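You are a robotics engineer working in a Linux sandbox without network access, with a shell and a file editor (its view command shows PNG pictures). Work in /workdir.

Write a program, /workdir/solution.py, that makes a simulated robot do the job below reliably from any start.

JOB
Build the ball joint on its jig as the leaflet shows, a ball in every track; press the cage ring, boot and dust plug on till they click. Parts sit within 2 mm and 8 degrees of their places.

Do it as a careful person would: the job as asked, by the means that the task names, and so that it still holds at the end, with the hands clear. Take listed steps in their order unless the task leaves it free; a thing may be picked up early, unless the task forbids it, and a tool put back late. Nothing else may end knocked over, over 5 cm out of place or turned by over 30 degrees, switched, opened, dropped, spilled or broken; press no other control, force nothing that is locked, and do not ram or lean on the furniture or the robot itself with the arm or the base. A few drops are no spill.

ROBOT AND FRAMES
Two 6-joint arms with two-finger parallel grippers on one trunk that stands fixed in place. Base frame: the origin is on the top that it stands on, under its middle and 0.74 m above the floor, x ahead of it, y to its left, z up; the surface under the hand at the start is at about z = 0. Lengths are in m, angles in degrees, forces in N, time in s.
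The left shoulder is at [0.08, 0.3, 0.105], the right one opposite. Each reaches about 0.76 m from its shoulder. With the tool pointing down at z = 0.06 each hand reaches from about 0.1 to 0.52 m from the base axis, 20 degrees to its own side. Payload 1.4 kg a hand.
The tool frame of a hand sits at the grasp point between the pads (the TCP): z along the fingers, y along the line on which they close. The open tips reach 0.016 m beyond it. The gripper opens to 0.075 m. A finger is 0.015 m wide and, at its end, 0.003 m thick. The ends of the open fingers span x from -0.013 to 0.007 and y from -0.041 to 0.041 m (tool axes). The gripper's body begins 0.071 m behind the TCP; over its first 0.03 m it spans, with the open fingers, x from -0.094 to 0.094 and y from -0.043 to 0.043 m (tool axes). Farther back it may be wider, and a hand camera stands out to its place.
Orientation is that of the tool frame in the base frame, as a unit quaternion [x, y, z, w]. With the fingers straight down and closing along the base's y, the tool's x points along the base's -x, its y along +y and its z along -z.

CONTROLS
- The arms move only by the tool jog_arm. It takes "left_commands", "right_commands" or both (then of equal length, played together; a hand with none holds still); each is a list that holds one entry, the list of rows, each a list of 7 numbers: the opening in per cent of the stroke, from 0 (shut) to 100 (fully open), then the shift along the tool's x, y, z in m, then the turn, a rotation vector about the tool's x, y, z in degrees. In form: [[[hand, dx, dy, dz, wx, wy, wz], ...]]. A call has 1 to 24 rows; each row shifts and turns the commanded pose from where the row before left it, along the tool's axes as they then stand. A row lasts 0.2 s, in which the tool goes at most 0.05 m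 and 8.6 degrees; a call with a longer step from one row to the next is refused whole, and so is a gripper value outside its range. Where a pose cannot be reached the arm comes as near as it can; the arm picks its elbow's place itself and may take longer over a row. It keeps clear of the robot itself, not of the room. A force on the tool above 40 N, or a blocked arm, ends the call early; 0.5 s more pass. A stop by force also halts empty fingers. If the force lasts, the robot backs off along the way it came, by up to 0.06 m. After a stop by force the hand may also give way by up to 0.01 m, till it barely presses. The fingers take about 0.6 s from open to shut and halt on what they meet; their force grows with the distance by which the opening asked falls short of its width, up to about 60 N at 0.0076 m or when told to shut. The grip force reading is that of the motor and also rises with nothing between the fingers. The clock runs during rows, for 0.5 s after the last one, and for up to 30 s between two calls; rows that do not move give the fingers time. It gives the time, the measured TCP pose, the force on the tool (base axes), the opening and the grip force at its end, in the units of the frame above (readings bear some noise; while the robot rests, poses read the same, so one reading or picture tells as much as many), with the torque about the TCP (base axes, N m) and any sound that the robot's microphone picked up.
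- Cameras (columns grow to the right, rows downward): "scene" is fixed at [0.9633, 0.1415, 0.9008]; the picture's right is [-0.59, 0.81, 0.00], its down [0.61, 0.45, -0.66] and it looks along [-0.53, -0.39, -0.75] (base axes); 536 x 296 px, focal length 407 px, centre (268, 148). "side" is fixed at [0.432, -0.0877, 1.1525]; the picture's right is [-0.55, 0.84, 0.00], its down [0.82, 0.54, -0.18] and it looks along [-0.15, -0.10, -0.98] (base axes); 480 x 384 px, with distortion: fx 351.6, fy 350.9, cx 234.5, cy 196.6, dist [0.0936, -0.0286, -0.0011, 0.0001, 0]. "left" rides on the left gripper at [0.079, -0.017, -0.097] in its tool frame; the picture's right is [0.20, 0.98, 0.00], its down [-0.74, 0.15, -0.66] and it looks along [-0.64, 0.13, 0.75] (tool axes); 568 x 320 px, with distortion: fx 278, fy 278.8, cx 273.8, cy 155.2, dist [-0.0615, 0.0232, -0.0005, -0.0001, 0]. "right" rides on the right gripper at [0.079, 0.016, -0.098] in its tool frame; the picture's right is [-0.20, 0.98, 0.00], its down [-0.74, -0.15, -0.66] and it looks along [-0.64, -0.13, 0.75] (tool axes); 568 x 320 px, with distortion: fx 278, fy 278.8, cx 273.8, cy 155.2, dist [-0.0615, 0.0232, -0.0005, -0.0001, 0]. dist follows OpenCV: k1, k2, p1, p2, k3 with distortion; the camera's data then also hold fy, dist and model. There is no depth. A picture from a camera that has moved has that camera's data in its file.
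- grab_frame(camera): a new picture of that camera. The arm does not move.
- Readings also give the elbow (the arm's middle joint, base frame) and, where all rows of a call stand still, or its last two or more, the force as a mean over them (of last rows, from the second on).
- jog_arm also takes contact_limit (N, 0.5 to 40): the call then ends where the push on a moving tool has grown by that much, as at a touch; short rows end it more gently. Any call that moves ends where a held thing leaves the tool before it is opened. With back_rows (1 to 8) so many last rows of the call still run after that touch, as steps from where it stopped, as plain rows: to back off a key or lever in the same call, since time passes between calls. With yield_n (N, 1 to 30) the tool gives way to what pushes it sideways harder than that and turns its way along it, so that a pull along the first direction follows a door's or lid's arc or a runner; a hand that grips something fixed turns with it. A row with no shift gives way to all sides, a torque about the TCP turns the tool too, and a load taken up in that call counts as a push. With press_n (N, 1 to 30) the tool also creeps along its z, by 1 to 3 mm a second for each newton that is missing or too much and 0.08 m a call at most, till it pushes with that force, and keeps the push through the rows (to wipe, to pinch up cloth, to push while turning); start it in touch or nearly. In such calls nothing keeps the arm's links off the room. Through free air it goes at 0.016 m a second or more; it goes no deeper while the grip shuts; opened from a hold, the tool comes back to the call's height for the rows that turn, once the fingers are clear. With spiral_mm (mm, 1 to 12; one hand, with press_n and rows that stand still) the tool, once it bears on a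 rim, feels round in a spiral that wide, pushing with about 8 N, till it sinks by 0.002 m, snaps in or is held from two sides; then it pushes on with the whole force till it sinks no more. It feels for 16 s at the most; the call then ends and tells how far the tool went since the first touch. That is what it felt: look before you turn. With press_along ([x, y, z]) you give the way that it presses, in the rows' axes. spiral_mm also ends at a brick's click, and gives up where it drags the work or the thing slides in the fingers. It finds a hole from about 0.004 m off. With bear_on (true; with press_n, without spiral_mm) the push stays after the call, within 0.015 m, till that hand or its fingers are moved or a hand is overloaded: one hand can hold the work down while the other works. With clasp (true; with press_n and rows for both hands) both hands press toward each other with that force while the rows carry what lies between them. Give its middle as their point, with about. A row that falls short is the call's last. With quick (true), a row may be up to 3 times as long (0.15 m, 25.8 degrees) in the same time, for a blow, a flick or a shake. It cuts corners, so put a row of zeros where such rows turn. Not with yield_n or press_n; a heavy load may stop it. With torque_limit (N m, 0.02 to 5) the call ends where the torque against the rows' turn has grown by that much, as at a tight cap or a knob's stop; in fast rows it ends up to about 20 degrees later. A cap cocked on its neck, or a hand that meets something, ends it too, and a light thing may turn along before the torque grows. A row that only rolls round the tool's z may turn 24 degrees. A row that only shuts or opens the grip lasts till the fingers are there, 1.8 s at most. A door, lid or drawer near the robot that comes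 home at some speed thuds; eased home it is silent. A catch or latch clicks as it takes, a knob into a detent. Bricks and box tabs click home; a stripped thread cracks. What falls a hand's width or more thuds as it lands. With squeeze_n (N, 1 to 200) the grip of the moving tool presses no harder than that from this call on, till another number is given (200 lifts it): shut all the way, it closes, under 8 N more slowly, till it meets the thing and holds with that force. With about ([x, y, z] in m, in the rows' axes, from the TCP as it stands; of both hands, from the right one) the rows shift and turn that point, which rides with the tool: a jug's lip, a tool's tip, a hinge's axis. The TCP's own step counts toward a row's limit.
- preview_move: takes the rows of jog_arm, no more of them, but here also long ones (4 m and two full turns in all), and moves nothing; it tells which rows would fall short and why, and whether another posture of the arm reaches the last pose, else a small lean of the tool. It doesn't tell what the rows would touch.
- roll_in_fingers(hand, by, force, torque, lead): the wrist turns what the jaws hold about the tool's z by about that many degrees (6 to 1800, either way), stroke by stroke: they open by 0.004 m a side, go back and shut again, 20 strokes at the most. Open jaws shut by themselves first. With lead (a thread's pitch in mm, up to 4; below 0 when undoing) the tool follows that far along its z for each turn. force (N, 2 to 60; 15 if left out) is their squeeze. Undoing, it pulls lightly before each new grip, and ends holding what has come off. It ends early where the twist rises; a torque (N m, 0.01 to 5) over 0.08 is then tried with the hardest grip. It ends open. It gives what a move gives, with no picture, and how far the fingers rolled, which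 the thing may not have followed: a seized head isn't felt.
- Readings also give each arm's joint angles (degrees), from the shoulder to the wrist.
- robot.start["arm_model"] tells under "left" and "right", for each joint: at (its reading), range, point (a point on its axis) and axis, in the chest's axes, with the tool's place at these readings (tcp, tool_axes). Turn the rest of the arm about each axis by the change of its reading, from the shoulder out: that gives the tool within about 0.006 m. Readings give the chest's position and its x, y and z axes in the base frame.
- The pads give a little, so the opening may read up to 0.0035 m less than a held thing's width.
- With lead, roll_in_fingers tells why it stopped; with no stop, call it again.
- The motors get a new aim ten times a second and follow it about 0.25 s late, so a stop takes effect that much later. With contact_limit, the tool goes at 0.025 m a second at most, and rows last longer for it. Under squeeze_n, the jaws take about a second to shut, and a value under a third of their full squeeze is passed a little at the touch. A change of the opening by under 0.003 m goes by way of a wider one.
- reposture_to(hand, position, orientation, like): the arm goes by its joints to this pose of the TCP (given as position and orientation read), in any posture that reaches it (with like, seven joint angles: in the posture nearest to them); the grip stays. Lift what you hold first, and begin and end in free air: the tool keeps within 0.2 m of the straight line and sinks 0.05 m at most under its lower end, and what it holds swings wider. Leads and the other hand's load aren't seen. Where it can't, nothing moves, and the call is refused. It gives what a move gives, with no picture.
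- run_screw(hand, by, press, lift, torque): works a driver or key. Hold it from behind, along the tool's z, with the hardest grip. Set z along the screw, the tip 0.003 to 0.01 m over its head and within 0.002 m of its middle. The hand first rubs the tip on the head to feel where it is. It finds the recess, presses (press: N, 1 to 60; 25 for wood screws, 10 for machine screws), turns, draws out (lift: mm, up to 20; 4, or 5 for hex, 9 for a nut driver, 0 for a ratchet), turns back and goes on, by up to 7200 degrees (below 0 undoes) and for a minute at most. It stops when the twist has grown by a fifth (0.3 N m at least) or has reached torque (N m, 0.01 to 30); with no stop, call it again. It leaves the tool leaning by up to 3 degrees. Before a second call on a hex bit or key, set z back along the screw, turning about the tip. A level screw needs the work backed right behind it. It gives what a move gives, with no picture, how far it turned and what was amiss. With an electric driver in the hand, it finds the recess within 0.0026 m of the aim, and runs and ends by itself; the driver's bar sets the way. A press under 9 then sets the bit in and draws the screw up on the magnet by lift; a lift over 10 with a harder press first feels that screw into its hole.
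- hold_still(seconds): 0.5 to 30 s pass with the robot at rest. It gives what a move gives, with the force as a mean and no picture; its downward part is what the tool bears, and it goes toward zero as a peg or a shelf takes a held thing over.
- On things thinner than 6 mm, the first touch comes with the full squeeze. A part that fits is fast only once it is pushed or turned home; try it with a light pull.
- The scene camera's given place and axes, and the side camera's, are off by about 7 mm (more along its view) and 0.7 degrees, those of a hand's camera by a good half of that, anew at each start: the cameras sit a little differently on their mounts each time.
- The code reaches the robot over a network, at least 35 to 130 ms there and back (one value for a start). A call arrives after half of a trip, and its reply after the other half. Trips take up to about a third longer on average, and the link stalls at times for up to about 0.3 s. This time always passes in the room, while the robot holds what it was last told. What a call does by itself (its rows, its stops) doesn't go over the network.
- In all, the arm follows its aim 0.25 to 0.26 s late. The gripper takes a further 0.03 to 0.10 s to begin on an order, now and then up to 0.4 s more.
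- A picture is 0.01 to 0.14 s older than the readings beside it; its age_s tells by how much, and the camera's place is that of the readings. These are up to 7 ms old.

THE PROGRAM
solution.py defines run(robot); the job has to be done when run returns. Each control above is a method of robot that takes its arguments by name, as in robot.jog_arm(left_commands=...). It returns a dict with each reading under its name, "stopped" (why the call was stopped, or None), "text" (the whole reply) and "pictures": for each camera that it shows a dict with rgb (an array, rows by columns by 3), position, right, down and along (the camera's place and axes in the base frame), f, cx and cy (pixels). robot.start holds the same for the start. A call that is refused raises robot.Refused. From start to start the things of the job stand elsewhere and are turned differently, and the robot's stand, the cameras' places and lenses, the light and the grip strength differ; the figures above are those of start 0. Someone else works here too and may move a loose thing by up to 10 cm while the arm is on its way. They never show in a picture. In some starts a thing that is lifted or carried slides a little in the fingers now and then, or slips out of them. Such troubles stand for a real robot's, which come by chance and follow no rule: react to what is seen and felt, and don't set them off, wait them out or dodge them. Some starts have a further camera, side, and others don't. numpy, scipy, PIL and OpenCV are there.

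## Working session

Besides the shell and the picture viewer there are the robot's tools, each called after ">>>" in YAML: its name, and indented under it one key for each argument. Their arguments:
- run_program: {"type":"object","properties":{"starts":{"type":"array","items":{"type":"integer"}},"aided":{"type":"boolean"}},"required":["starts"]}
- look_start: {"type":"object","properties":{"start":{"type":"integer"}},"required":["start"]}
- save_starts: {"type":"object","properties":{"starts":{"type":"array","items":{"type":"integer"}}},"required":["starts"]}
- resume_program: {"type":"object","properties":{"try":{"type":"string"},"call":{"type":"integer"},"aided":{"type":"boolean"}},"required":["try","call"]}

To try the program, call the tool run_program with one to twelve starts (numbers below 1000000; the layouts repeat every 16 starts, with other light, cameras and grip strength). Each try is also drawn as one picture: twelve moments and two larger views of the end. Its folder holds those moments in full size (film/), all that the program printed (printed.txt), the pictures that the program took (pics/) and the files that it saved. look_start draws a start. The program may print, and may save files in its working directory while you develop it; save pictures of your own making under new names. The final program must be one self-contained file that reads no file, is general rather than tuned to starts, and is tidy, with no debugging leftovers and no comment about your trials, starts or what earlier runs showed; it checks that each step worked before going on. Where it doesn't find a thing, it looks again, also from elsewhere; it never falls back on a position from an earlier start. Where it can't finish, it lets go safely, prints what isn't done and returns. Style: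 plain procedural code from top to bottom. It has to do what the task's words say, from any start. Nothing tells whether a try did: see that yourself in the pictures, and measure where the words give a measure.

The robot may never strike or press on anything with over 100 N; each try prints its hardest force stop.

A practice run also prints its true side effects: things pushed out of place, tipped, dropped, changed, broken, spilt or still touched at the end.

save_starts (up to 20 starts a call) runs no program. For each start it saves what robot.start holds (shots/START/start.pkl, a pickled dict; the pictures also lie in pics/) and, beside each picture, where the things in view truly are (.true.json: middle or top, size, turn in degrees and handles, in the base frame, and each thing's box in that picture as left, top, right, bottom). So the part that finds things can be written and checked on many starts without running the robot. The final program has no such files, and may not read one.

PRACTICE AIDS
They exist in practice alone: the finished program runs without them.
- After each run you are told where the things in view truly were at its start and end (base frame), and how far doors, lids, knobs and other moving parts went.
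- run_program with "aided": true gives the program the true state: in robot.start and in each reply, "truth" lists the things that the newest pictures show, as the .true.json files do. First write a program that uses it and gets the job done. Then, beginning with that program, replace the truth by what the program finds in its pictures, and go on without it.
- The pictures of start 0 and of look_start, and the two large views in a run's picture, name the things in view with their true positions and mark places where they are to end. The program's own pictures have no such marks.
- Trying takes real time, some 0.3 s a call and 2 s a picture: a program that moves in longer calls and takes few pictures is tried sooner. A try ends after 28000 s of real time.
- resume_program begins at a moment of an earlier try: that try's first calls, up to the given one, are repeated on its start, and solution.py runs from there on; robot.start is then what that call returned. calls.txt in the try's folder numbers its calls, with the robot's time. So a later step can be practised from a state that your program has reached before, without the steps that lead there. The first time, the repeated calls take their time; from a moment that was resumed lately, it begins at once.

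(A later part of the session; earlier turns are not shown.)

```bash
cd /workdir && cat src/p09*.py
```

```text
# ---------------------------------------------------------------- telling things from the bench

def hues(view):
    """Per pixel: how green, how blue against red, and how bright it is, on a log scale."""
    red, green, blue = cv2.split(np.log(cv2.GaussianBlur(view["rgb"].astype(np.float32), (0, 0), 1.3) + 4))
    return np.dstack([green - (red + blue) / 2, blue - red, green])


def mark_bare(job, view):
    """Mark the pixels that show bare bench, by the hue that prevails in front of the jig."""
    view["hues"] = hues(view)
    pixels = project(view, job["front spots"])
    pixels = pixels[in_picture(view, pixels)]
    samples = job[view["hand"]].setdefault("bench samples", [])
    samples += list(sample(view["hues"], pixels[sample(np.uint8(view["fingers"]), pixels) == 0]))
    table = np.array(samples[-1500:]).reshape(-1, 3)
    bench = np.median(table, 0)
    for reach in (3, 1.5, 1):
        bench = np.median(table[np.linalg.norm((table - bench)[:, :2] / [0.015, 0.03], axis=1) < reach + 1], 0)
    view["hues"] -= np.float32(bench)
    calm = cv2.GaussianBlur(view["energy"], (0, 0), 1.0) < 30
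    view["bare"] = (np.linalg.norm(view["hues"][..., :2] / [0.018, 0.04], axis=2) < 1) & (view["hues"][..., 2] > -0.8) & calm & ~view["fingers"]


def chart_view(job, view):
    """Enter the bare bench of a view in the chart; behind the jig only where it is seen from the front."""
    chart, eye = job["chart"], view["camera"][:3, 3]
    offsets = chart["local"] - apply(inverse(jig_pose(job)), eye)
    bare = cv2.erode(np.uint8(view["bare"]), np.ones((3, 3)), borderValue=0)
    frontal = (chart["local"][..., 0] < LEAFLET_LINE) | (offsets[..., 0] > 0.8 * abs(offsets[..., 1]))
    seen = sample(bare, project(view, apply(jig_pose(job), chart["local"])), cv2.INTER_NEAREST) > 0
    chart["bare"] |= seen & frontal & (np.linalg.norm(offsets, axis=2) < 0.6)


# ---------------------------------------------------------------- spotting parts
#
# A thing on the bench carries a merit, which tells how sure it is that the thing is there.

RIMS = {"outer race": [(39.75, 25.2), (39.75, 0)], "ball cage": [(27.85, 0), (23.7, 2.7)],
        "inner race": [(15.2, 32.5), (8.8, 32.5), (22.6, 19.4)], "cage ring": [(27.9, 10), (23.75, 10), (27.85, 0)],
        "boot": [(42.65, 0), (41.4, 8), (15.55, 68), (11.25, 68)], "dust plug": [(14.6, 10), (7.7, 28.4)]}
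LEAST_SCORE = {"outer race": 0.5, "ball cage": 0.55, "inner race": 0.4, "cage ring": 0.62, "boot": 0.52, "dust plug": 0.5}
BALL, PLATE, WORKPLACE = 7.5 * MM, 10 * MM, 0.55


def rim_matches(view, kinds):
    """Places on the bench at which the picture shows circles like those of these kinds of part."""
    cell, layers, found = 0.002, {}, []
    corner = view["camera"][:2, 3] + view["camera"][:2, 2] * 0.3 - 0.45
    image = np.dstack([view["tones"], view["energy"] / (view["energy"] + 16) * ~view["fingers"]])
    x, y = np.meshgrid(*[np.arange(-25, 26) * cell / MM] * 2, indexing="ij")
    waves = np.cos(2 * np.arctan2(y, x)), np.sin(2 * np.arctan2(y, x))
    for kind in kinds:
        total = 0
        for radius, z in RIMS[kind]:
            if z not in layers:
                flat = bird_view(view, image, corner, (450, 450), z * MM, cell)
                gx, gy = cv2.Sobel(flat[..., :3], -1, 0, 1), cv2.Sobel(flat[..., :3], -1, 1, 0)
                weight = flat[..., 3] / ((gx * gx + gy * gy).sum(2) + 1)
                layers[z] = (gx * gx - gy * gy).sum(2) * weight, 2 * (gx * gy).sum(2) * weight
            band = np.exp(-((np.hypot(x, y) - radius) / 1.8) ** 2)
            for layer, wave in zip(layers[z], waves):
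                total = total + cv2.filter2D(layer, -1, np.float32(band * wave / band.sum())) / len(RIMS[kind])
        found += [(kind, corner + peak * cell) for peak in peaks(total, 3, 11) if total[tuple(peak)] > 0.15]
    return found


def part_merit(view, kind, fit):
    """Above 0 if a fit is good enough, and in the right colours, to be such a part."""
    if fit is None or fit["points"] < 45:
        return -1.0
    green, blue, _ = sample(view["hues"], project(view, apply(fit["pose"], fit["edges"][:, :3]))).T
    if kind == "dust plug":
        coloured = np.median(green) < -0.12
    elif kind == "boot":
        coloured = np.percentile(blue, 15) < -0.2
    elif kind == "cage ring" or kind == "ball cage":
        coloured = np.median(green) > -0.12 and np.median(blue) < 0.15
    else:
        coloured = np.median(green) > -0.12 and abs(np.median(blue)) < 0.2
    return fit["score"] - LEAST_SCORE[kind] if coloured else -1.0


def ball_cues(view, middles):
    """What speaks for and against a ball with its middle at each point of a grid."""
    pixels, toward = np.float32(project(view, middles)), middles - view["camera"][:3, 3]
    across = np.cross(toward, [1e-6, 0, 1])
    right, up = (np.float32(project(view, middles + BALL * axis / np.linalg.norm(axis, axis=-1, keepdims=True)) - pixels)
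                 for axis in (across, np.cross(across, toward)))
    outward = [right * np.float32(np.cos(a)) + up * np.float32(np.sin(a)) for a in np.arange(16) * np.pi / 8]

    def ring(image, size):
        return sum(sample(image, pixels + size * way) for way in outward) / len(outward)

    outlined = 0
    for way, tangent in zip(outward, outward[4:] + outward[:4]):
        u, v = np.moveaxis(tangent, -1, 0)
        outlined = outlined + (sample(view["grain"], pixels + way) * np.dstack([v * v - u * u, -2 * u * v])).sum(2) / (u * u + v * v + 1e-9)
    green, blue, light = cv2.split(view["hues"])
    bench, plate = np.exp(-(green / 0.03) ** 2 - (blue / 0.07) ** 2), np.clip((blue - 0.3) * 3, 0, 1)
    busy = view["energy"] / (view["energy"] + 30)
    return np.dstack([outlined / len(outward), ring(bench, 1.7), ring(plate, 1.7), ring(plate, 0.7), ring(busy, 0.55),
                      ring(np.clip((light - 0.25) * 5, 0, 1), 0.75), np.tanh(ring(light, 0.3)) ** 2, np.ones(pixels.shape[:2])])


def ball_odds(view, middles):
    """Log odds for a ball at each point of a grid."""
    return ball_cues(view, middles) @ [14.0, 7.0, 3.5, -15.0, 6.5, -6.5, -8.0, -13.5]


def over_plate(job, points):
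    return (abs(apply(inverse(jig_pose(job)), points)[..., :2]) < [0.056, 0.062]).all(-1)


def spot_balls(job, view):
    """Places and log odds of what looks like a ball and is no other known thing."""
    height, width = view["rgb"].shape[:2]
    pixels, eye = np.dstack(np.meshgrid(np.arange(width), np.arange(height))), view["camera"][:3, 3]
    low, high = on_level(view, pixels, BALL), on_level(view, pixels, BALL + PLATE)
    middles = np.where(over_plate(job, high)[:, None], high, low).reshape(height, width, 3)
    usable = (np.linalg.norm(middles - eye, axis=2) < 0.55) & in_picture(view, pixels, 10)
    usable &= np.linalg.norm(middles - jig_pose(job)[:3, 3], axis=2) < WORKPLACE
    usable &= cv2.dilate(np.uint8(view["fingers"]), np.ones((9, 9))) == 0
    odds = ball_odds(view, middles)
    cells = tuple(peaks((odds + 2) * usable, 12, 13).T)
    points, odds = middles[cells], odds[cells]
    for thing in job["things"]:
        if thing["kind"] != "ball":
            size = 0.044 if thing["kind"] == "jig" else SHAPES[thing["kind"]]["radius"] + (thing["place"] == "bench") * 8 * MM
            apart = (np.linalg.norm((points - thing["pose"][:3, 3])[:, :2], axis=1) > size) & ~behind_thing(points, eye, thing)
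            points, odds = points[apart], odds[apart]
    return zip(points, odds)


def forget(job, thing):
    job["things"] = [other for other in job["things"] if other is not thing]


def on_bench(job, kind=None):
    return [thing for thing in job["things"] if thing["place"] == "bench" and kind in (None, thing["kind"])]


def near(job, pose, distance):
    return [thing for thing in on_bench(job) if np.linalg.norm((thing["pose"] - pose)[:2, 3]) < distance]


def on_leaflet(job, view, pose, radius):
    """Whether something seen behind the jig has no bare bench round it, and so is only a picture."""
    pixels = project(view, apply(pose, circle(radius / MM + 14, 0)[:, :3] * MM))
    return (inverse(jig_pose(job)) @ pose)[0, 3] > LEAFLET_LINE and sample(np.float32(view["bare"]), pixels).mean() < 0.25


def enter_parts(job, view):
    """Enter the parts that a view shows; where two claim the same place, the better fit stays."""
    used = [thing["kind"] for thing in job["things"] if thing["place"] != "bench"]
    for kind, place in rim_matches(view, [kind for kind in RIMS if kind not in used]):
        pose = shift(*place)
        distance = np.linalg.norm(pose[:3, 3] - view["camera"][:3, 3])
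        if distance > 0.6 or np.linalg.norm(place - jig_pose(job)[:2, 3]) > WORKPLACE:
            continue
        if over_plate(job, pose[:3, 3]) or on_leaflet(job, view, pose, SHAPES[kind]["radius"]):
            continue
        fit = locate(view, {"kind": kind, "pose": pose}, spread((3, 3, 3), (1, 1, 6)), job["things"][:1], variants=headings(kind, 10 * DEG))
        merit = part_merit(view, kind, fit)
        if merit > 0:
            merit *= min(1.0, fit["points"] / len(SHAPES[kind]["edges"]) * 2.5)
            rivals = near(job, pose, SHAPES[kind]["radius"] + 8 * MM)
            if all(rival["kind"] == "ball" or rival["score"] + rival["merit"] < fit["score"] + merit for rival in rivals):
                for rival in rivals:
                    forget(job, rival)
                part = {"kind": kind, "place": "bench", "merit": merit, "score": fit["score"]}
                job["things"].append(set_pose(job, part, upright(fit["pose"], 0.0)))


def line_of_sight(job, view, point):
    """The eye and the direction to a point, in the jig's frame."""
    eye, point = apply(inverse(jig_pose(job)), [view["camera"][:3, 3], point])
    return eye, (point - eye) / np.linalg.norm(point - eye)


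def meeting_point(sights, foot, sureness):
    """The middle of a ball that best suits lines of sight and the height of its foot, and by how much it misses them."""
    eyes, ways = np.array(sights).transpose(1, 0, 2)
    across = np.eye(3) - ways[:, :, None] * ways[:, None]
    rows, targets = np.vstack([*across, [0, 0, sureness]]), np.r_[(across @ eyes[..., None]).ravel(), (foot + BALL) * sureness]
    middle = np.linalg.lstsq(rows, targets, rcond=None)[0]
    return middle, np.linalg.norm(rows @ middle - targets)


def add_sight(job, ball, sight):
    """Place a ball by its latest lines of sight, on the bench or on a plate, whichever suits them."""
    sights = ball.get("sights", [])[-5:] + [sight]
    if min(meeting_point(sights, foot, 9)[1] for foot in (0, PLATE)) > 3.5 * MM * np.sqrt(len(sights)):
        sights = [sight]
    (low, low_miss), (high, high_miss) = (meeting_point(sights, foot, 9) for foot in (0, PLATE))
    raised_up = ball.get("raised") or over_plate(job, apply(jig_pose(job), high)) or low_miss > 1.5 * high_miss + 2 * MM
    ball.update(sights=sights, foot=PLATE * raised_up)
    return set_pose(job, ball, shift(*apply(jig_pose(job), high if raised_up else low)) @ shift(z=-BALL))


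def spots_round(view, ball, reach):
    """A grid of places round a ball's middle, square to the line of sight."""
    middle, steps = apply(ball["pose"], [0, 0, BALL]), np.arange(-reach, reach, 0.7 * MM)
    return middle + np.dstack(np.meshgrid(steps, steps)) @ np.linalg.svd([middle - view["camera"][:3, 3]])[2][1:]


def enter_balls(job, view):
    """Enter the balls that a view shows, and doubt those that it should show and does not."""
    eye, missed = view["camera"][:3, 3], on_bench(job, "ball")
    for middle, odds in spot_balls(job, view):
        pose, merit = shift(*middle) @ shift(z=-BALL), min(odds + 1.5, 5) / 20
        known = [ball for ball in near(job, pose, 0.02) if ball["kind"] == "ball"]
        merit -= 0.07 * sum(np.linalg.norm((jig_pose(job) @ decoy - pose)[:2, 3]) < 0.015 for decoy in job["decoys"])
        if not known and merit > 0 and not on_leaflet(job, view, pose, BALL):
            job["things"].append(add_sight(job, {"kind": "ball", "place": "bench", "merit": merit}, line_of_sight(job, view, middle)))
        elif known and any(known[0] is ball for ball in missed):
            if merit > 0.1:
                add_sight(job, known[0], line_of_sight(job, view, middle))
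            known[0]["merit"] = min(known[0]["merit"] + merit, 0.5)
            missed = [ball for ball in missed if ball is not known[0]]
    for ball in missed:
        rim = ball["pose"][:3, 3] + np.array([(-14, 0, 8), (14, 0, 8), (0, -14, 8), (0, 14, 8)]) * MM
        if np.linalg.norm(rim[0] - eye) < 0.45 and in_sight(view, rim, [thing for thing in job["things"] if thing is not ball]).all():
            ball["merit"] -= 0.1 if ball["merit"] < 0.3 or ball_odds(view, spots_round(view, ball, 8 * MM)).max() < -5 else 0
        if ball["merit"] <= 0:
            forget(job, ball)


# ---------------------------------------------------------------- searching the bench

SURE = 0.12


def start_search(job):
    """Spots on the bench, each with the chance that a part lies there unseen."""
    x, y = (grid.ravel() for grid in np.meshgrid(np.arange(-0.4, 0.33, 0.03), np.arange(-0.6, 0.61, 0.03)))
    spots = apply(jig_pose(job), np.c_[x, y, 0 * x])
    within = (np.min([np.linalg.norm(spots - shoulder(hand), axis=1) for hand in SIDE], 0) < 0.72) & (np.hypot(x, y) < WORKPLACE)
    job["spots"], job["decoys"] = spots[within], []
    job["front spots"] = spots[(abs(x + 0.04) < 0.2) & (abs(y) < 0.45) & (np.hypot(x, y) > 0.09)]
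    job["doubt"] = job["usual"] = (np.exp(-(np.hypot(x, y) / 0.34) ** 2) * np.where((x > LEAFLET_LINE) | (x < -0.3), 0.4, 1))[within]


def insight(job, hand, postures):
    """The chance that each posture's picture reveals a ball on each spot."""
    seen, distances, steepness = sightings(job, hand, postures, job["spots"])
    return seen * np.interp(distances, [0.3, 0.45, 0.65], [0.85, 0.55, 0.0]) * np.interp(steepness, [0.25, 0.55], [0.3, 1])


def observe(job, view):
    """Take in all that a view shows of the bench."""
    refresh(job)
    mark_bare(job, view)
    chart_view(job, view)
    enter_parts(job, view)
    enter_balls(job, view)
    chart_obstacles(job)
    shown = insight(job, view["hand"], view["joints"][None])[0] * in_sight(view, job["spots"] + [0, 0, BALL], standing(job))
    bare = sample(cv2.blur(np.float32(view["bare"]), (9, 9)), project(view, job["spots"]))
    job["doubt"] = job["doubt"] * (1 - shown * (0.3 + 0.7 * bare)) + 0.01 * job["usual"]
    job[view["hand"]]["novelty"] *= 1 - 0.8 * np.exp(-(posture_distances(job[view["hand"]]["bank"], view["joints"]) / 0.6) ** 2)
    note(job, "observe", view, None)


def make_ready(job, hand):
    """Correct an arm's readings before its first use, and take in what its camera saw meanwhile."""
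    if "calibrated" not in job[hand]:
        for view in calibrate(job, hand):
            observe(job, view)


def park(job, hand):
    """Draw an arm in and up, away from the jig and from the other arm."""
    arm = job[hand]
    wake(job, hand)
    places = tool_pose(hand, arm["bank"])[:, :3, 3]
    away = np.minimum(np.linalg.norm(places - jig_pose(job)[:3, 3], axis=1), 0.32) + 0.5 * np.minimum(places[:, 1] * SIDE[hand], 0.45)
    merits = 1 + away + np.minimum(places[:, 2], 0.15) - np.maximum(np.linalg.norm(places - shoulder(hand), axis=1), 0.22)
    arm["parked"] = go_to_best(job, hand, arm["bank"], merits - 0.02 * abs(arm["bank"] - true_joints(job, hand)).max(1))


def take_turn(job, hand, postures=None):
    """Make way for an arm: the other one is parked if it has been used or is near these postures."""
    other = OTHER[hand]
    in_the_way = postures is not None and gaps(job, hand, postures, STROKE)[:, OTHER_ARM].min() < 0.03
    if not job[other].get("parked") and (in_the_way or "calibrated" in job[other]):
        park(job, other)
    job[hand]["parked"] = False
    make_ready(job, hand)


def search_once(job, hands):
    """Look at the bench from where most is to be learnt."""
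    choices = []
    for hand in hands:
        wake(job, hand)
        bank = job[hand]["bank"]
        merits = insight(job, hand, bank) @ job["doubt"] * job[hand]["novelty"] / (1 + 0.08 * abs(bank - true_joints(job, hand)).max(1))
        choices.append((merits.max() * (0.6 if job[hand]["parked"] or "calibrated" not in job[hand] else 1), hand, merits))
    for _, hand, merits in sorted(choices, key=lambda choice: -choice[0]):
        take_turn(job, hand)
        set_grip(job, hand, NEARLY_SHUT)
        if go_to_best(job, hand, job[hand]["bank"], merits):
            observe(job, look(job, hand))
            return
    raise Trouble("no arm can get to a place to look from")


def suspect(job, place, reach):
    """Parts may lie unseen round a place."""
    job["doubt"] = job["doubt"] + 2 * np.exp(-(np.linalg.norm((job["spots"] - place)[:, :2], axis=1) / reach) ** 2)


def missing(job):
    """The kinds of which too few have been found."""
    sure = [thing["kind"] for thing in job["things"] if thing["place"] != "bench" or thing["merit"] > SURE * (thing["kind"] == "ball")]
    return [kind for kind in RIMS if kind not in sure] + ["ball"] * (6 - sure.count("ball"))
```

```bash
cd /workdir && cat src/p10*.py src/p11*.py
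```

```text
# ---------------------------------------------------------------- choosing how to hold a part
#
# Per kind: height of the finger tips above the part's foot and width between the pads (mm),
# and the pitches of the tool that will do (degrees).

GRIPS = {"outer race": (10.0, 11.4, range(0, 41, 5)), "ball cage": (8.0, 55.7, range(-10, 46, 5)),
         "inner race": (22.5, 30.3, range(-10, 46, 5)), "ball": (1.2, 15.0, range(-30, 46, 5)),
         "cage ring": (4.5, 55.2, range(-10, 46, 5)), "boot": (52.0, 31.2, range(-10, 51, 5)),
         "dust plug": (15.5, 14.8, range(-10, 46, 5))}
SPARE = 7 * MM


def grasps(kind):
    """Tool poses in a part's frame: (families, headings, 4, 4). A family differs only by the part's symmetry."""
    height, _, pitches = GRIPS[kind]
    depth = 0.45 * (SHAPES[kind]["height"] / MM - height)
    around = turn("z", np.pi / 2 + np.arange(0, 360, 60 if kind in ("outer race", "ball cage") else 15) * DEG)
    families = []
    for aside in (-33.8, 33.8) if kind == "outer race" else (0.0,):
        for pitch in np.array(pitches) * DEG:
            back = depth * (np.tan(min(41 * DEG - pitch, 50 * DEG)) - np.tan(pitch)) / 2
            tip = np.array([-back, aside, height + 6.6 * abs(np.sin(pitch))]) * MM
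            families.append(around @ shift(*tip) @ pointing(0, pitch) @ shift(0.7 * MM, 0, -TIP))
    return np.array(families)


def open_width(kind):
    return GRIPS[kind][1] * MM + 2 * SPARE


def pose_costs(job, hand, poses, rise, opening, skip=()):
    """How awkward it is to come down to each tool pose from that far above; infinite where it cannot be done."""
    flat = poses.reshape(-1, 4, 4)
    joints = joints_for(hand, np.array([shift(z=rise * part) @ flat for part in (0, 0.3, 1)]))
    room, costs = joint_room(joints).min(0), np.full(len(flat), np.inf)
    fine = room > 3 * DEG
    if fine.any():
        apart = np.array([gaps(job, hand, level[fine], opening, skip=skip) for level in joints])
        clutter, solid = apart[..., 0].min(0), apart[..., 3:].min((0, 2))
        reach = np.linalg.norm(flat[fine, :2, 3] - shoulder(hand)[:2], axis=1)
        costs[fine] = ((np.arccos(-flat[fine, 2, 2]) / (25 * DEG)) ** 2 + 6 * DEG / room[fine] + (reach / 0.45) ** 2
                       + np.clip((0.008 - clutter) / 0.01, 0, 3) + np.where(solid > -0.7 * MM, 3 * MM / (solid.clip(0) + 2 * MM), np.inf)
                       + 3 * (apart[..., LEAFLET_AND_WALL].min((0, 2)) < 0.02)
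                       + np.clip((0.022 - apart[..., BODY].min((0, 2))) / 0.006, 0, 4) + 0.5 * (joints[0, fine, 5] / np.pi) ** 2)
    return costs.reshape(poses.shape[:-2])


def pick_rise(thing):
    """How far above its grasp the tool first stops to look."""
    foot, kind = thing["pose"][2, 3], thing["kind"]
    return max(SHAPES[kind]["height"] + 0.02, CLUTTER + 0.015 - foot) - GRIPS[kind][0] * MM


def pick_costs(job, hand, thing):
    return pose_costs(job, hand, thing["pose"] @ grasps(thing["kind"]), pick_rise(thing), open_width(thing["kind"]), [thing])


# ---------------------------------------------------------------- where parts go
#
# Per kind, heights of the part's foot on the jig (mm): where it sits, where it begins to meet
# the work, and where it passes over it.

HEIGHTS = {"outer race": (20.0, 25.0, 58.0), "ball cage": (25.0, 45.8, 58.0), "inner race": (25.0, 49.0, 58.0),
           "ball": (28.0, 45.8, 68.0), "cage ring": (44.0, 45.8, 68.0), "boot": (39.3, 49.5, 70.0),
           "dust plug": (98.5, 109.0, 120.0)}
TRACK_RADIUS, RACE_TOP = 27.5 * MM, 45.8 * MM


def mounted(job, kind=None):
    return [thing for thing in job["things"] if thing["place"] == "jig" and kind in (None, thing["kind"])]


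def free_seats(job, kind):
    """Where such a part's foot belongs, relative to the jig, at the height 0."""
    base = upright(mounted(job, "outer race")[0]["from_jig"], 0.0) if mounted(job, "outer race") else np.eye(4)
    if kind == "ball":
        seats = base @ turn("z", (np.arange(6) + 0.5) * SIXTH) @ shift(TRACK_RADIUS)
        return [seat for seat in seats if all(np.linalg.norm((ball["from_jig"] - seat)[:2, 3]) > 0.01 for ball in mounted(job, "ball"))]
    if kind == "dust plug":
        return [upright(mounted(job, "boot")[0]["from_jig"], 0.0)]
    return [np.eye(4) if kind == "inner race" else base]


def release_height(kind, holds):
    """How low the part's foot gets before the finger tips, at these tool poses in its frame, come near the outer race."""
    corners = np.array([(x, y * GRIPS[kind][1] / 2, TIP / MM, 1 / MM) for x in (-7.3, 6) for y in (-1, 1)]) * MM
    tips = (holds[..., 2, :] @ corners.T).min(-1)
    return np.maximum(HEIGHTS[kind][0] * MM, (RACE_TOP + 1.2 * MM - tips) * (kind != "outer race"))


def seat_costs(job, hand, kind, seat, holds):
    """Costs of letting a part go over a seat, for tool poses given in the part's frame."""
    poses, loose = jig_pose(job) @ seat @ holds, release_height(kind, holds)
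    poses[..., 2, 3] += loose
    return pose_costs(job, hand, poses, HEIGHTS[kind][2] * MM - loose.min(), GRIPS[kind][1] * MM + 6 * MM)


def family_costs(kind, costs):
    """The cost of each family of grasps at its best heading; a ball can be turned any way in the air."""
    return np.full(len(costs), costs.min()) if kind == "ball" else costs.min(1)


def hand_costs(job, hand):
    """It takes time to bring the other arm into play."""
    return 2.0 if "calibrated" not in job[hand] else 0.7 if job[hand].get("parked") else 0.0


def to_jig_costs(job, hand, kind):
    return np.min([family_costs(kind, seat_costs(job, hand, kind, seat, grasps(kind))) for seat in free_seats(job, kind)], 0)


def free_spots(job, kind):
    """Poses on bare bench with room all round for such a part."""
    room = job["chart"]["distances"][..., 0][chart_cells(job, job["spots"])]
    for thing in standing(job):
        room = np.minimum(room, np.linalg.norm(job["spots"] - thing["pose"][:3, 3], axis=1) - SHAPES[thing["kind"]]["radius"])
    return [shift(*spot) for spot in job["spots"][room > SHAPES[kind]["radius"] + 0.03]]


def plan_move(job, thing, aside=False):
    """The hand and grasp with which to take a thing, and a spot on the bench if it must change hands or grasp there."""
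    kind, plans = thing["kind"], []
    taking = {hand: pick_costs(job, hand, thing) + hand_costs(job, hand) for hand in SIDE}
    onward = {hand: to_jig_costs(job, hand, kind) for hand in SIDE}

    def consider(hand, costs, spot=None):
        best = np.unravel_index(costs.argmin(), costs.shape)
        plans.append((costs[best], hand, grasps(kind)[best], spot))

    for hand in SIDE:
        consider(hand, taking[hand] + onward[hand][:, None] + (np.inf if aside else 0))
    if min(plan[0] for plan in plans) > 16:
        for hand in [hand for hand in SIDE if np.isfinite(taking[hand]).any()]:
            for second in [second for second in SIDE if np.isfinite(onward[second]).any()]:
                def stretch(spot):
                    reaches = [np.linalg.norm(spot[:2, 3] - shoulder(side)[:2]) - 0.3 for side in (hand, second)]
                    return np.dot(reaches, reaches) + 0.1 * np.sum((spot - jig_pose(job))[:2, 3] ** 2)
                for spot in sorted(free_spots(job, kind), key=stretch)[:4]:
                    there = {side: pick_costs(job, side, dict(thing, pose=spot)) for side in (hand, second)}
                    later = (there[second] + onward[second][:, None]).min() + 3
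                    consider(hand, taking[hand] + family_costs(kind, there[hand])[:, None] + later, spot)
    best = min(plans, key=lambda plan: plan[0])
    return best[1:] if np.isfinite(best[0]) else None


# ---------------------------------------------------------------- taking a part

def others_than(job, thing):
    return [other for other in job["things"] if other is not thing and other.get("merit", 1) > SURE * (other["kind"] == "ball")]


def relocate_ball(job, view, ball, reach):
    """Find a ball near where it is thought to be. The views of one approach together tell how far away it is."""
    around = spots_round(view, ball, reach)
    odds = ball_odds(view, around)
    found = shift(*around.reshape(-1, 3)[odds.argmax()]) @ shift(z=-BALL)
    fit = locate(view, dict(ball, pose=found), spread(1, 0.01))
    note(job, "ball %.1f" % odds.max(), view, fit)
    close = reach < 0.01
    if fit is None or odds.max() + 8 * fit["score"] < (-3 if close else 0 if ball["merit"] > 0.3 else 2):
        return False
    sight = line_of_sight(job, view, apply(fit["pose"], [0, 0, BALL]))
    ball["approach"] = ball["approach"] + [sight] if close else [sight]
    if not close:
        add_sight(job, ball, sight)
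    set_pose(job, ball, shift(*apply(jig_pose(job), meeting_point(ball["approach"], ball["foot"], 0.35)[0])) @ shift(z=-BALL))
    note(job, "   ball at %s foot %.0f sights %d" % (ball["pose"][:3, 3] / MM, ball["foot"] / MM, len(ball["sights"])), None, None)
    return True


def relocate(job, view, thing, reach):
    """Find a thing anew within that reach of its place, and correct the arm's height by it."""
    refresh(job)
    mark_bare(job, view)
    kind, others = thing["kind"], others_than(job, thing)
    if kind == "ball":
        return relocate_ball(job, view, thing, reach)
    variants = headings(kind, 7.5 * DEG) if reach > 8 * MM else None
    fit = locate(view, thing, spread((reach / MM / 2.5, reach / MM / 2.5, 3), (0.7, 0.7, 4)), others, variants=variants)
    note(job, kind, view, fit)
    if part_merit(view, kind, fit) <= 0:
        return False
    in_camera, level = inverse(view["camera"]) @ fit["pose"], upright(fit["pose"], 0.0)
    learn(job, view, fit, seen_by(job, view["hand"], lambda state: level), spread((40, 40, 0.6), (0.5, 0.5, 30)))
    refresh(job)
    fit = locate(view, dict(thing, pose=upright(view["camera"] @ in_camera, 0.0)), spread((1.5, 1.5, 0.3), (0.15, 0.15, 2)), others)
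    if fit is None:
        return False
    set_pose(job, thing, upright(fit["pose"], 0.0) if SHAPES[kind]["period"] else shift(*fit["pose"][:2, 3]) @ turn("z", yaw_of(thing["pose"])))
    return True


def go_straight(job, hand, pose, pace, push=None):
    path = straight_path(hand, true_tool(job, hand), pose)
    if joint_room(path).min() < 0:
        raise Mishap("a pose is out of the %s arm's reach" % hand)
    follow(job, hand, path, pace, push)
    refresh(job)


def lift(job, hand, rise):
    """Lift the tool straight up by that much; from where the arm's reach ends it also draws inward."""
    start = true_tool(job, hand)
    path = straight_path(hand, start, shift(z=rise) @ start)
    within = np.cumprod(joint_room(path) > 0.5 * DEG) > 0
    path = np.vstack([true_joints(job, hand), path[within]])
    if not within.all():
        path = filled([*path, raised(hand, path[-1], start[2, 3] + rise)])
    if rise > 0:
        follow(job, hand, path[1:], SLOW)
    refresh(job)


def holds(job, hand, kind):
    """Whether the fingers stand as far apart as that part is wide."""
    return -4.0 < job[hand]["opening"] / MM - GRIPS[kind][1] < 2.5


def check_held(job, hand, view):
    """Find how a held part sits in the fingers. A ball's outline is too faint for that; its width must do."""
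    thing = job[hand]["held"]
    refresh(job)
    if not holds(job, hand, thing["kind"]):
        raise Mishap("the %s is not between the fingers" % thing["kind"])
    if thing["kind"] == "ball":
        note(job, "held ball", view, {"pose": thing["pose"], "edges": seen_edges(view, thing), "score": 0, "points": 0})
        return
    to_thing = adjoint(inverse(thing["in_tool"]) @ shift(z=TIP / 2))
    for size in (1, 3):
        doubt = to_thing @ spread((1.5 * size, 0.3, 1.5 * size), (0.4 * size, 1.5 * size, 1.5 * size)) @ to_thing.T
        fit = locate(view, thing, doubt)
        note(job, "held " + thing["kind"], view, fit)
        if fit is not None and fit["score"] > LEAST_SCORE[thing["kind"]] - 0.05:
            thing["in_tool"] = inverse(view["tool"]) @ fit["pose"]
            refresh(job)
            return
    raise Mishap("the %s cannot be made out in the fingers" % thing["kind"])


def find_anew(job, hand, thing, reach):
    """Look at a thing once more. If it is gone from its place, the bench round there has to be searched."""
    view = look(job, hand)
    if not relocate(job, view, thing, reach):
        forget(job, thing)
        job["decoys"].append(thing["from_jig"])
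        observe(job, view)
        suspect(job, thing["pose"][:3, 3], 0.1)
        raise Mishap("the %s is not where it was seen" % thing["kind"])
    chart_view(job, view)
    chart_obstacles(job)


def on_plate(job):
    return [ball for ball in on_bench(job, "ball") if ball["merit"] > SURE and over_plate(job, ball["pose"][:3, 3])]


def choose_thing(job, kind, aside):
    """The surest thing of a kind that can be taken, and the plan for it; the bench is searched till there is one."""
    for searches in range(30):
        sure = [thing for thing in on_bench(job, kind) if thing["merit"] > (0.2 if kind == "ball" else 0.06) / (1 + searches // 4)]
        if aside:
            sure = on_plate(job)
        for thing in sorted(sure, key=lambda thing: np.linalg.norm(thing["from_jig"][:2, 3]) * (kind == "ball") - 3 * min(thing["merit"], 0.3)):
            plan = plan_move(job, thing, aside)
            if plan is not None:
                return thing, plan
            suspect(job, thing["pose"][:3, 3], 0.08 / (1 + searches))
        if aside and (searches > 2 or not sure):
            break
        search_once(job, SIDE if searches > 2 else [hand for hand in SIDE if "calibrated" in job[hand]])
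    raise Trouble("no %s was found within reach" % kind)


def take(job, kind, aside=False):
    """Take a part off the bench. Gives the hand, and a spot on the bench if the part must be passed on there."""
    for _ in range(12):
        thing, (hand, grasp, spot) = choose_thing(job, kind, aside)
        planned = thing["from_jig"]
        if "calibrated" not in job[hand]:
            take_turn(job, hand, joints_for(hand, thing["pose"] @ grasp)[None])
            continue
        above, down = (joints_for(hand, shift(z=rise) @ thing["pose"] @ grasp) for rise in (pick_rise(thing), 0))
        take_turn(job, hand, np.array([above, down]))
        set_grip(job, hand, open_width(kind))
        if not travel(job, hand, above, onward=[down]):
            bar(job, hand, above)
            continue
        find_anew(job, hand, thing, 0.022)
        moved = inverse(planned) @ thing["from_jig"]
        if np.linalg.norm(moved[:3, 3]) < 0.014 and abs(yaw_of(moved)) < 12 * DEG:
            break
    else:
        raise Mishap("the hand cannot get to the %s" % kind)
    low = max(SHAPES[kind]["height"] + 5 * MM - GRIPS[kind][0] * MM, 0.015)
    go_straight(job, hand, shift(z=low) @ thing["pose"] @ grasp, GENTLE)
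    find_anew(job, hand, thing, 6 * MM)
    go_straight(job, hand, thing["pose"] @ grasp, SLOW, push=0)
    short = (true_tool(job, hand) - thing["pose"] @ grasp)[2, 3]
    find_anew(job, hand, thing, 4 * MM)
    if min(short, (true_tool(job, hand) - thing["pose"] @ grasp)[2, 3]) > 6 * MM:
        thing["raised"] = True
        raise Mishap("the fingers did not get down round the %s" % kind)
    settle(job, hand, thing["pose"] @ grasp, 1.3 * MM, 3)
    set_grip(job, hand, 0.0)
    if not holds(job, hand, kind):
        set_grip(job, hand, open_width(kind))
        thing["merit"] /= 2
        raise Mishap("the fingers missed the %s" % kind)
    in_tool, measured = inverse(grasp), inverse(true_tool(job, hand)) @ thing["pose"]
    in_tool[[0, 2], 3] = measured[[0, 2], 3]
    thing.update(place="hand", hand=hand, in_tool=in_tool, borne=True)
    job[hand]["held"] = thing
    lift(job, hand, 0.015)
    check_held(job, hand, look(job, hand))
    lift(job, hand, CLUTTER + MARGIN - thing["pose"][2, 3])
    return hand, spot
```

```bash
cd /workdir && cat src/p12*.py src/p13*.py; cat dev2.py; cat t_pocket3.py
```

```text
# ---------------------------------------------------------------- putting a part in its place

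SNAPPING = ("cage ring", "boot", "dust plug")
TOLERANCES = {"inner race": 1.3 * MM, "ball": 1.5 * MM, "outer race": 0.8 * MM}


def easiest_hold(job, hand, places, costs_at):
    """The place, turned within the held part's symmetry, that is easiest to reach; None if none can be."""
    thing = job[hand]["held"]
    kind, turns = thing["kind"], turn("z", np.arange(0, 2 * np.pi - 1e-6, SHAPES[thing["kind"]]["period"] or 15 * DEG))
    holds_ = turns @ inverse(thing["in_tool"])
    if kind == "ball":
        holds_ = grasps(kind).reshape(-1, 4, 4)
        holds_[:, :3, 3] = [0, 0, BALL] - holds_[:, :3, :3] @ apply(thing["in_tool"], [0, 0, BALL])
    costs = np.array([costs_at(place, holds_) for place in places])
    if not np.isfinite(costs).any():
        return None
    which, how = np.unravel_index(costs.argmin(), costs.shape)
    if kind == "ball":
        thing["in_tool"] = inverse(holds_[how])
        return places[which]
    return places[which] @ turns[how]


def tool_for(job, hand, seat, height):
    """The tool's pose with the held part's foot that high over a seat, which is given relative to the jig."""
    return jig_pose(job) @ seat @ shift(z=height) @ inverse(job[hand]["held"]["in_tool"])


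def off_seat(job, hand, seat):
    """The held part's pose relative to its seat."""
    return inverse(jig_pose(job) @ seat) @ true_tool(job, hand) @ job[hand]["held"]["in_tool"]


def carry(job, hand, seat, height, lowest):
    """Bring the held part to a height over a seat, from where it can go on down to the lowest height."""
    goal, down = (joints_for(hand, tool_for(job, hand, seat, z)) for z in (height, lowest))
    take_turn(job, hand, goal[None])
    if joint_room(np.array([goal, down])).min() < 0 or not travel(job, hand, goal, GENTLE, onward=[down]):
        bar(job, hand, np.nan_to_num(goal, nan=9.0))
        raise Mishap("there is no clear way for the %s" % job[hand]["held"]["kind"])


def let_go(job, hand, place, pose, rise):
    """Take the load off the arm, open the fingers a little and lift them away."""
    thing = job[hand]["held"]
    go_straight(job, hand, true_tool(job, hand), SLOW, push=0)
    set_grip(job, hand, GRIPS[thing["kind"]][1] * MM + 6 * MM)
    job[hand]["held"], thing["place"] = None, place
    set_pose(job, thing, pose)
    lift(job, hand, rise)
    chart_obstacles(job)


def set_down(job, hand, spot=None):
    """Put the held part on a free spot of the bench."""
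    thing, here = job[hand]["held"], true_tool(job, hand)[:3, 3]
    kind, over = thing["kind"], CLUTTER + MARGIN
    spots = [spot] if spot is not None else sorted(free_spots(job, kind), key=lambda spot: np.linalg.norm(spot[:3, 3] - here))[:8]
    spot = easiest_hold(job, hand, spots, lambda spot, holds_: pose_costs(job, hand, spot @ holds_, over, open_width(kind)))
    if spot is None:
        raise Trouble("there is no room to set the %s down" % kind)
    seat = inverse(jig_pose(job)) @ spot
    carry(job, hand, seat, over, 0.0)
    go_straight(job, hand, tool_for(job, hand, seat, 4 * MM), SLOW)
    thing["borne"] = False
    go_straight(job, hand, tool_for(job, hand, seat, -1.5 * MM), SLOW, push=0)
    thing.update(sights=[], raised=False, merit=0.5)
    let_go(job, hand, "bench", spot, pick_rise(dict(thing, pose=spot)))


def check_both(job, hand):
    """Measure the held part and the jig in one picture."""
    view = look(job, hand)
    check_held(job, hand, view)
    return check_jig(job, hand, view)


def line_up(job, hand, seat, height, tolerance):
    """Bring the held part over its seat, looking at both, till it is within the tolerance."""
    for _ in range(4):
        go_straight(job, hand, tool_for(job, hand, seat, height), SLOW)
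        settle(job, hand, tool_for(job, hand, seat, height), tolerance)
        seen = check_both(job, hand)
        off = off_seat(job, hand, seat)
        note(job, "off %s %.1f tilt %.1f" % (off[:3, 3] / MM, yaw_of(off) / DEG, tilt_of(off) / DEG), None, None)
        if seen and np.linalg.norm(off[:2, 3]) < 1.4 * tolerance and tilt_of(off) < 1.5 * DEG:
            return
    if not seen:
        raise Mishap("the jig cannot be made out")


def feel_round(job, hand, seat, radius):
    """Bear lightly on the rim and slide the part round in a small circle, twisting it to and fro."""
    height, keyed = off_seat(job, hand, seat)[2, 3], SHAPES[job[hand]["held"]["kind"]]["period"] > 0
    angles = np.linspace(0, 2 * np.pi, 13)
    seats = [seat @ shift(radius * np.cos(a), radius * np.sin(a)) @ turn("z", keyed * radius / 0.03 * np.sin(2 * a)) for a in angles]
    path = joints_for(hand, np.array([tool_for(job, hand, place, height) for place in seats + [seat]]))
    if joint_room(path).min() < 0:
        raise Mishap("a pose is out of the %s arm's reach" % hand)
    follow(job, hand, path, SLOW / 3, push=3.0)


def lower_in(job, hand, seat, height, entered):
    """Lower the held part to a height, feeling round till its foot is below the height entered."""
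    go_straight(job, hand, tool_for(job, hand, seat, height), SLOW / 2, push=0)
    for radius in (0.0, 1.0 * MM, 1.8 * MM, 2.6 * MM):
        if radius:
            feel_round(job, hand, seat, radius)
            go_straight(job, hand, tool_for(job, hand, seat, max(height, off_seat(job, hand, seat)[2, 3] - 3 * MM)), SLOW, push=0)
        check_both(job, hand)
        off = off_seat(job, hand, seat)
        note(job, "down %s %.1f tilt %.1f of %.1f %s" % (off[:3, 3] / MM, yaw_of(off) / DEG, tilt_of(off) / DEG, height / MM, job["heard"]), None, None)
        if off[2, 3] < entered or "snap" in job["heard"]:
            return
    raise Mishap("the %s does not go in" % job[hand]["held"]["kind"])


def press_home(job, hand, seat, sits):
    """Press harder step by step till the part is heard to snap in."""
    for force in (5.0, 9.0, 14.0, 20.0, 26.0):
        if "snap" in job["heard"]:
            break
        go_straight(job, hand, tool_for(job, hand, seat, sits), SLOW, push=force)
        note(job, "press %.0f %s %s" % (force, off_seat(job, hand, seat)[:3, 3] / MM, job["heard"]), None, None)
    if "snap" not in job["heard"]:
        raise Mishap("the %s did not click" % job[hand]["held"]["kind"])


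def mount_part(job, hand):
    """Carry the held part to the jig and put it in its place."""
    thing = job[hand]["held"]
    kind = thing["kind"]
    sits, meets, over = np.array(HEIGHTS[kind]) * MM
    seat = easiest_hold(job, hand, free_seats(job, kind), lambda seat, holds_: seat_costs(job, hand, kind, seat, holds_))
    if seat is None:
        set_down(job, hand)
        raise Mishap("the %s has to be taken anew" % kind)
    carry(job, hand, seat, over, release_height(kind, inverse(thing["in_tool"])))
    check_both(job, hand)
    settle(job, hand, tool_for(job, hand, seat, over), 2 * MM)
    line_up(job, hand, seat, meets + 3 * MM, TOLERANCES.get(kind, 0.6 * MM))
    job["heard"], loose = "", release_height(kind, inverse(thing["in_tool"]))
    if kind == "ball":
        go_straight(job, hand, tool_for(job, hand, seat, loose), SLOW, push=0)
    elif kind in SNAPPING:
        lower_in(job, hand, seat, max(sits, meets - 6 * MM), max(sits + 1.5 * MM, meets - 2.5 * MM))
        press_home(job, hand, seat, sits)
    else:
        lower_in(job, hand, seat, loose - (loose == sits) * MM, loose + 1.7 * MM)
    thing["borne"] = False
    let_go(job, hand, "jig", jig_pose(job) @ seat @ shift(z=sits), over - loose)
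    check_mounted(job, hand, thing)


def check_mounted(job, hand, thing):
    view = look(job, hand)
    check_jig(job, hand, view)
    fit = locate(view, thing, spread((1, 1, 2), (1, 1, 3)), others_than(job, thing))
    note(job, "mounted " + thing["kind"], view, fit)
    if fit is not None:
        off = inverse(thing["pose"]) @ fit["pose"]
        note(job, "   seated %s %.1f tilt %.1f" % (off[:3, 3] / MM, yaw_of(off) / DEG, tilt_of(off) / DEG), None, None)


# ---------------------------------------------------------------- the job

ORDER = ["outer race", "ball cage", "inner race"] + ["ball"] * 6 + ["cage ring", "boot", "dust plug"]


def recover(job):
    """After a mishap: note what has slipped out of the fingers, and lift the working hand clear."""
    for hand in [hand for hand in SIDE if "calibrated" in job[hand] and not job[hand]["parked"]]:
        send_commands(job, hand, [], SLOW, rest=3)
        thing, tool = job[hand]["held"], true_tool(job, hand)
        if thing is not None and not holds(job, hand, thing["kind"]):
            job[hand]["held"] = None
            forget(job, thing)
            suspect(job, tool[:3, 3], 0.2 if thing["kind"] == "ball" else 0.1)
        lowest = thing["pose"][2, 3] if job[hand]["held"] else tool[2, 3] - TIP
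        work = max(part["pose"][2, 3] + SHAPES[part["kind"]]["height"] for part in mounted(job))
        lift(job, hand, (work if over_plate(job, tool[:3, 3]) else CLUTTER) + MARGIN - lowest)


def fit_part(job, kind, aside=False):
    """Get one part into its place, or only aside, trying again after each mishap."""
    failures = 0
    for _ in range(14):
        try:
            hand = next((hand for hand in SIDE if job[hand]["held"]), None)
            if hand is not None and (aside or failures % 3 == 0):
                set_down(job, hand)
                hand = None
            if aside and not on_plate(job):
                return
            if hand is None:
                hand, spot = take(job, kind, aside)
                failures = 0
                if spot is not None:
                    set_down(job, hand, spot)
                    continue
            mount_part(job, hand)
            return
        except Mishap as mishap:
            print("trying again:", mishap)
            failures += 1
            for _ in range(3):
                with suppress(Mishap):
                    recover(job)
                    break
    raise Trouble("the %s could not be fitted" % kind)


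def prepare(job):
    """Find the jig, correct the nearer arm by it, look the bench over, and take balls off the jig's plate."""
    start_filter(job)
    start_arms(job)
    hand = find_jig(job)
    start_chart(job)
    start_search(job)
    take_turn(job, hand)
    for _ in range(6):
        if missing(job):
            search_once(job, [hand])
    with suppress(Trouble):
        fit_part(job, "ball", aside=True)


def stand_clear(job):
    """Set down what is still held and draw the arms that have worked back from the jig."""
    for hand in SIDE:
        if job[hand]["held"] is not None:
            set_down(job, hand)
        if "calibrated" in job[hand] and not job[hand]["parked"]:
            park(job, hand)


def run(robot):
    job = {"robot": robot, "things": [], "heard": "", "dice": np.random.default_rng(1)}
    left = list(ORDER)
    try:
        prepare(job)
        while left:
            fit_part(job, left[0])
            del left[0]
        print("the ball joint is built")
    except (Trouble, robot.Refused) as trouble:
        print("stopped: %s. Not fitted: %s" % (trouble, ", ".join(left)))
    try:
        stand_clear(job)
    except (Trouble, robot.Refused) as trouble:
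        print("the arms could not be drawn back:", trouble)
"""dev run wrapper: logging, notes, pickled job for resuming"""
import sys,pickle,traceback,time,numpy as np,main as M,dev
from main import *
NAME={'steel ball':'ball','rubber boot':'boot'}
def wrap_run(robot,body,resume=None):
    R=dev.Proxy(robot); notes=[]; sys.stdout=open('out.txt','w',buffering=1); snaps={}
    if resume:
        src,n=resume; job=pickle.load(open('/workdir/runs/%s/snaps.pkl'%src,'rb'))[n]; job=pickle.loads(job); base=n
    else: job={'heard':'','things':[],'dice':np.random.default_rng(1)}; base=0
    def truth(kind,pose):
        T=[t for t in (R.truth or []) if NAME.get(t['name'],t['name'])==kind]
        if not T: return ''
        c=apply(pose,[0,0,SHAPES[kind]['height']/2]); t=min(T,key=lambda t:np.linalg.norm(t['centre']-c))
        return 'TRUE c %s d %s yaw %.1f tilt %s'%(np.array(t['centre'])/MM,(c-t['centre'])/MM,wrap(t['yaw']+30,60),t['tilt'])
    def note(what,view=None,fit=None):
        if what=='observe': what+=' '+' '.join('%s%d,%d:%.2f'%(t['kind'][:1] if t['kind']=='ball' else t['kind'][-4:],*(t['pose'][:2,3]/MM),t['merit']) for t in on_bench(job))
        k=what.replace('held ','').replace('mounted ','').split(' ')[0:2]; kind=next((x for x in (' '.join(k),k[0]) if x in SHAPES),None)
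        print(base+len(R.log),'#%d'%len(notes) if view else '',what,'' if fit is None else '%.2f %d %s y%.1f t%.1f %s'%(fit['score'],fit['points'],fit['pose'][:3,3]/MM,wrap(yaw_of(fit['pose'])/DEG,60),tilt_of(fit['pose'])/DEG,truth(kind,fit['pose']) if kind else ''))
        if view:
            v=dev.slim(view); v.pop('hues',0); v.pop('bare',0); v.update(truth=R.truth,jig=jig_pose(job),things=[dict(t) for t in job['things']],call=base+len(R.log),bench=np.median(job[view['hand']].get('bench samples',[[0,0,0]])[-1500:],0))
            notes.append((what,v,fit))
    def snap(label):
        n=base+len(R.log); snaps[n]=pickle.dumps({k:v for k,v in job.items() if k not in('robot','note','snap')}); print('SNAP',n,label,'clock',R.log[-1][2].get('clock') if R.log else None)
    job.update(robot=R,note=note,snap=snap)
    try: body(job)
    except Exception: traceback.print_exc(file=sys.stdout); print(traceback.format_exc()[-300:],file=sys.__stdout__)
    finally:
        pickle.dump(snaps,open('snaps.pkl','wb')); pickle.dump(notes,open('notes.pkl','wb'))
        R.log=[(n,k,{a:b for a,b in r.items() if a!='pictures'}) for n,k,r in R.log]; R.save()
import pickle,glob,sys,numpy as np,main as M,dev,cv2
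from main import *
rows=[]
def feats(view,things,middle):
    toward=view['camera'][:3,3]-middle; toward/=np.linalg.norm(toward)
    spots=np.array([(a,b) for a in range(-7,8) for b in range(-7,8) if a*a+b*b<51])*.07@np.linalg.svd([toward])[2][1:]
    n=(toward+[0,0,1])/np.linalg.norm(toward+[0,0,1])*.9+spots; pts=middle+n/np.linalg.norm(n,axis=1,keepdims=True)*BALL
    m=in_sight(view,pts,things)
    if m.mean()<.7: return [np.nan]*6
    px=project(view,pts[m]); e=sample(view['energy'],px); b=sample(view['tones'][...,2],px); eb=sample(view['eb'],px)
    return [np.mean(e/(e+300)),np.mean(eb/(eb+100)),np.percentile(b,90),np.percentile(b,90)-np.percentile(b,10),np.mean(sample(view['log'],px)),np.percentile(b,90)/view['ref']]
def add(v,on,held,stack=False):
    b=v['tones'][...,2]; v['eb']=(cv2.Sobel(b,-1,1,0)/8)**2+(cv2.Sobel(b,-1,0,1)/8)**2; v['log']=abs(b-cv2.GaussianBlur(b,(0,0),2))
    base=[t for t in on if t['kind']=='outer race'][0]['pose']; things=[t for t in on if t['kind']!='ball']+held
    top=apply(base,circle(37.3,26)[:,:3]*MM); top=top[in_sight(v,top+[0,0,.001],things)]; v['ref']=np.median(sample(b,project(v,top))) if len(top) else np.nan
    for k in range(6):
        c=apply(base@turn('z',(k+.5)*SIXTH),[TRACK_RADIUS,0,0]); c[2]=35.7*MM; eye=v['camera'][:3,3]
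        full=any(t['kind']=='ball' and np.linalg.norm(t['pose'][:2,3]-c[:2])<.01 for t in on)
        st=stack and np.linalg.norm(c[:2]-v['jig'][:2,3]-[.0235,.014])<.01
        rows.append((int(full)+int(st),np.linalg.norm(eye-c),np.arcsin((eye-c)[2]/np.linalg.norm(eye-c))/DEG,*feats(v,things,c),*feats(v,things,c+[0,0,.0145])))
for e in pickle.load(open('tmp/pockets.pkl','rb')):
    v=dev.fat(e['view'],M); add(v,[t for t in v['things'] if t['place']=='jig'],[t for t in v['things'] if t['place']=='hand'],e['run']=='019_start10' and e['i']>=116)
for d in sorted(glob.glob('runs/01[789]_*')):
    N=pickle.load(open(d+'/notes.pkl','rb'))
    for i,(w,v,f) in enumerate(N):
        on=[t for t in v['things'] if t['place']=='jig']; kinds=[t['kind'] for t in on]
        if w.startswith('observe') and 'inner race' in kinds and 'cage ring' not in kinds:
            v=dev.fat(v,M); c=apply(v['jig'],[[0,0,.04]]); dist=np.linalg.norm(c-v['camera'][:3,3])
            if dist>.3 or not in_picture(v,project(v,c),30)[0]: continue
            fit=locate(v,on[0],spread(3,.7),[],[t for t in on[1:] if t['kind']!='ball'])
            if fit is None or fit['score']<.5: continue
            A=v['jig']@inverse(fit['pose']); v['camera']=A@v['camera']; v['tool']=A@v['tool']
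            add(v,on,[],d.endswith('019_start10') and i>=116)
R=np.array(rows); pickle.dump(R,open('tmp/pocketrows3.pkl','wb'))
```

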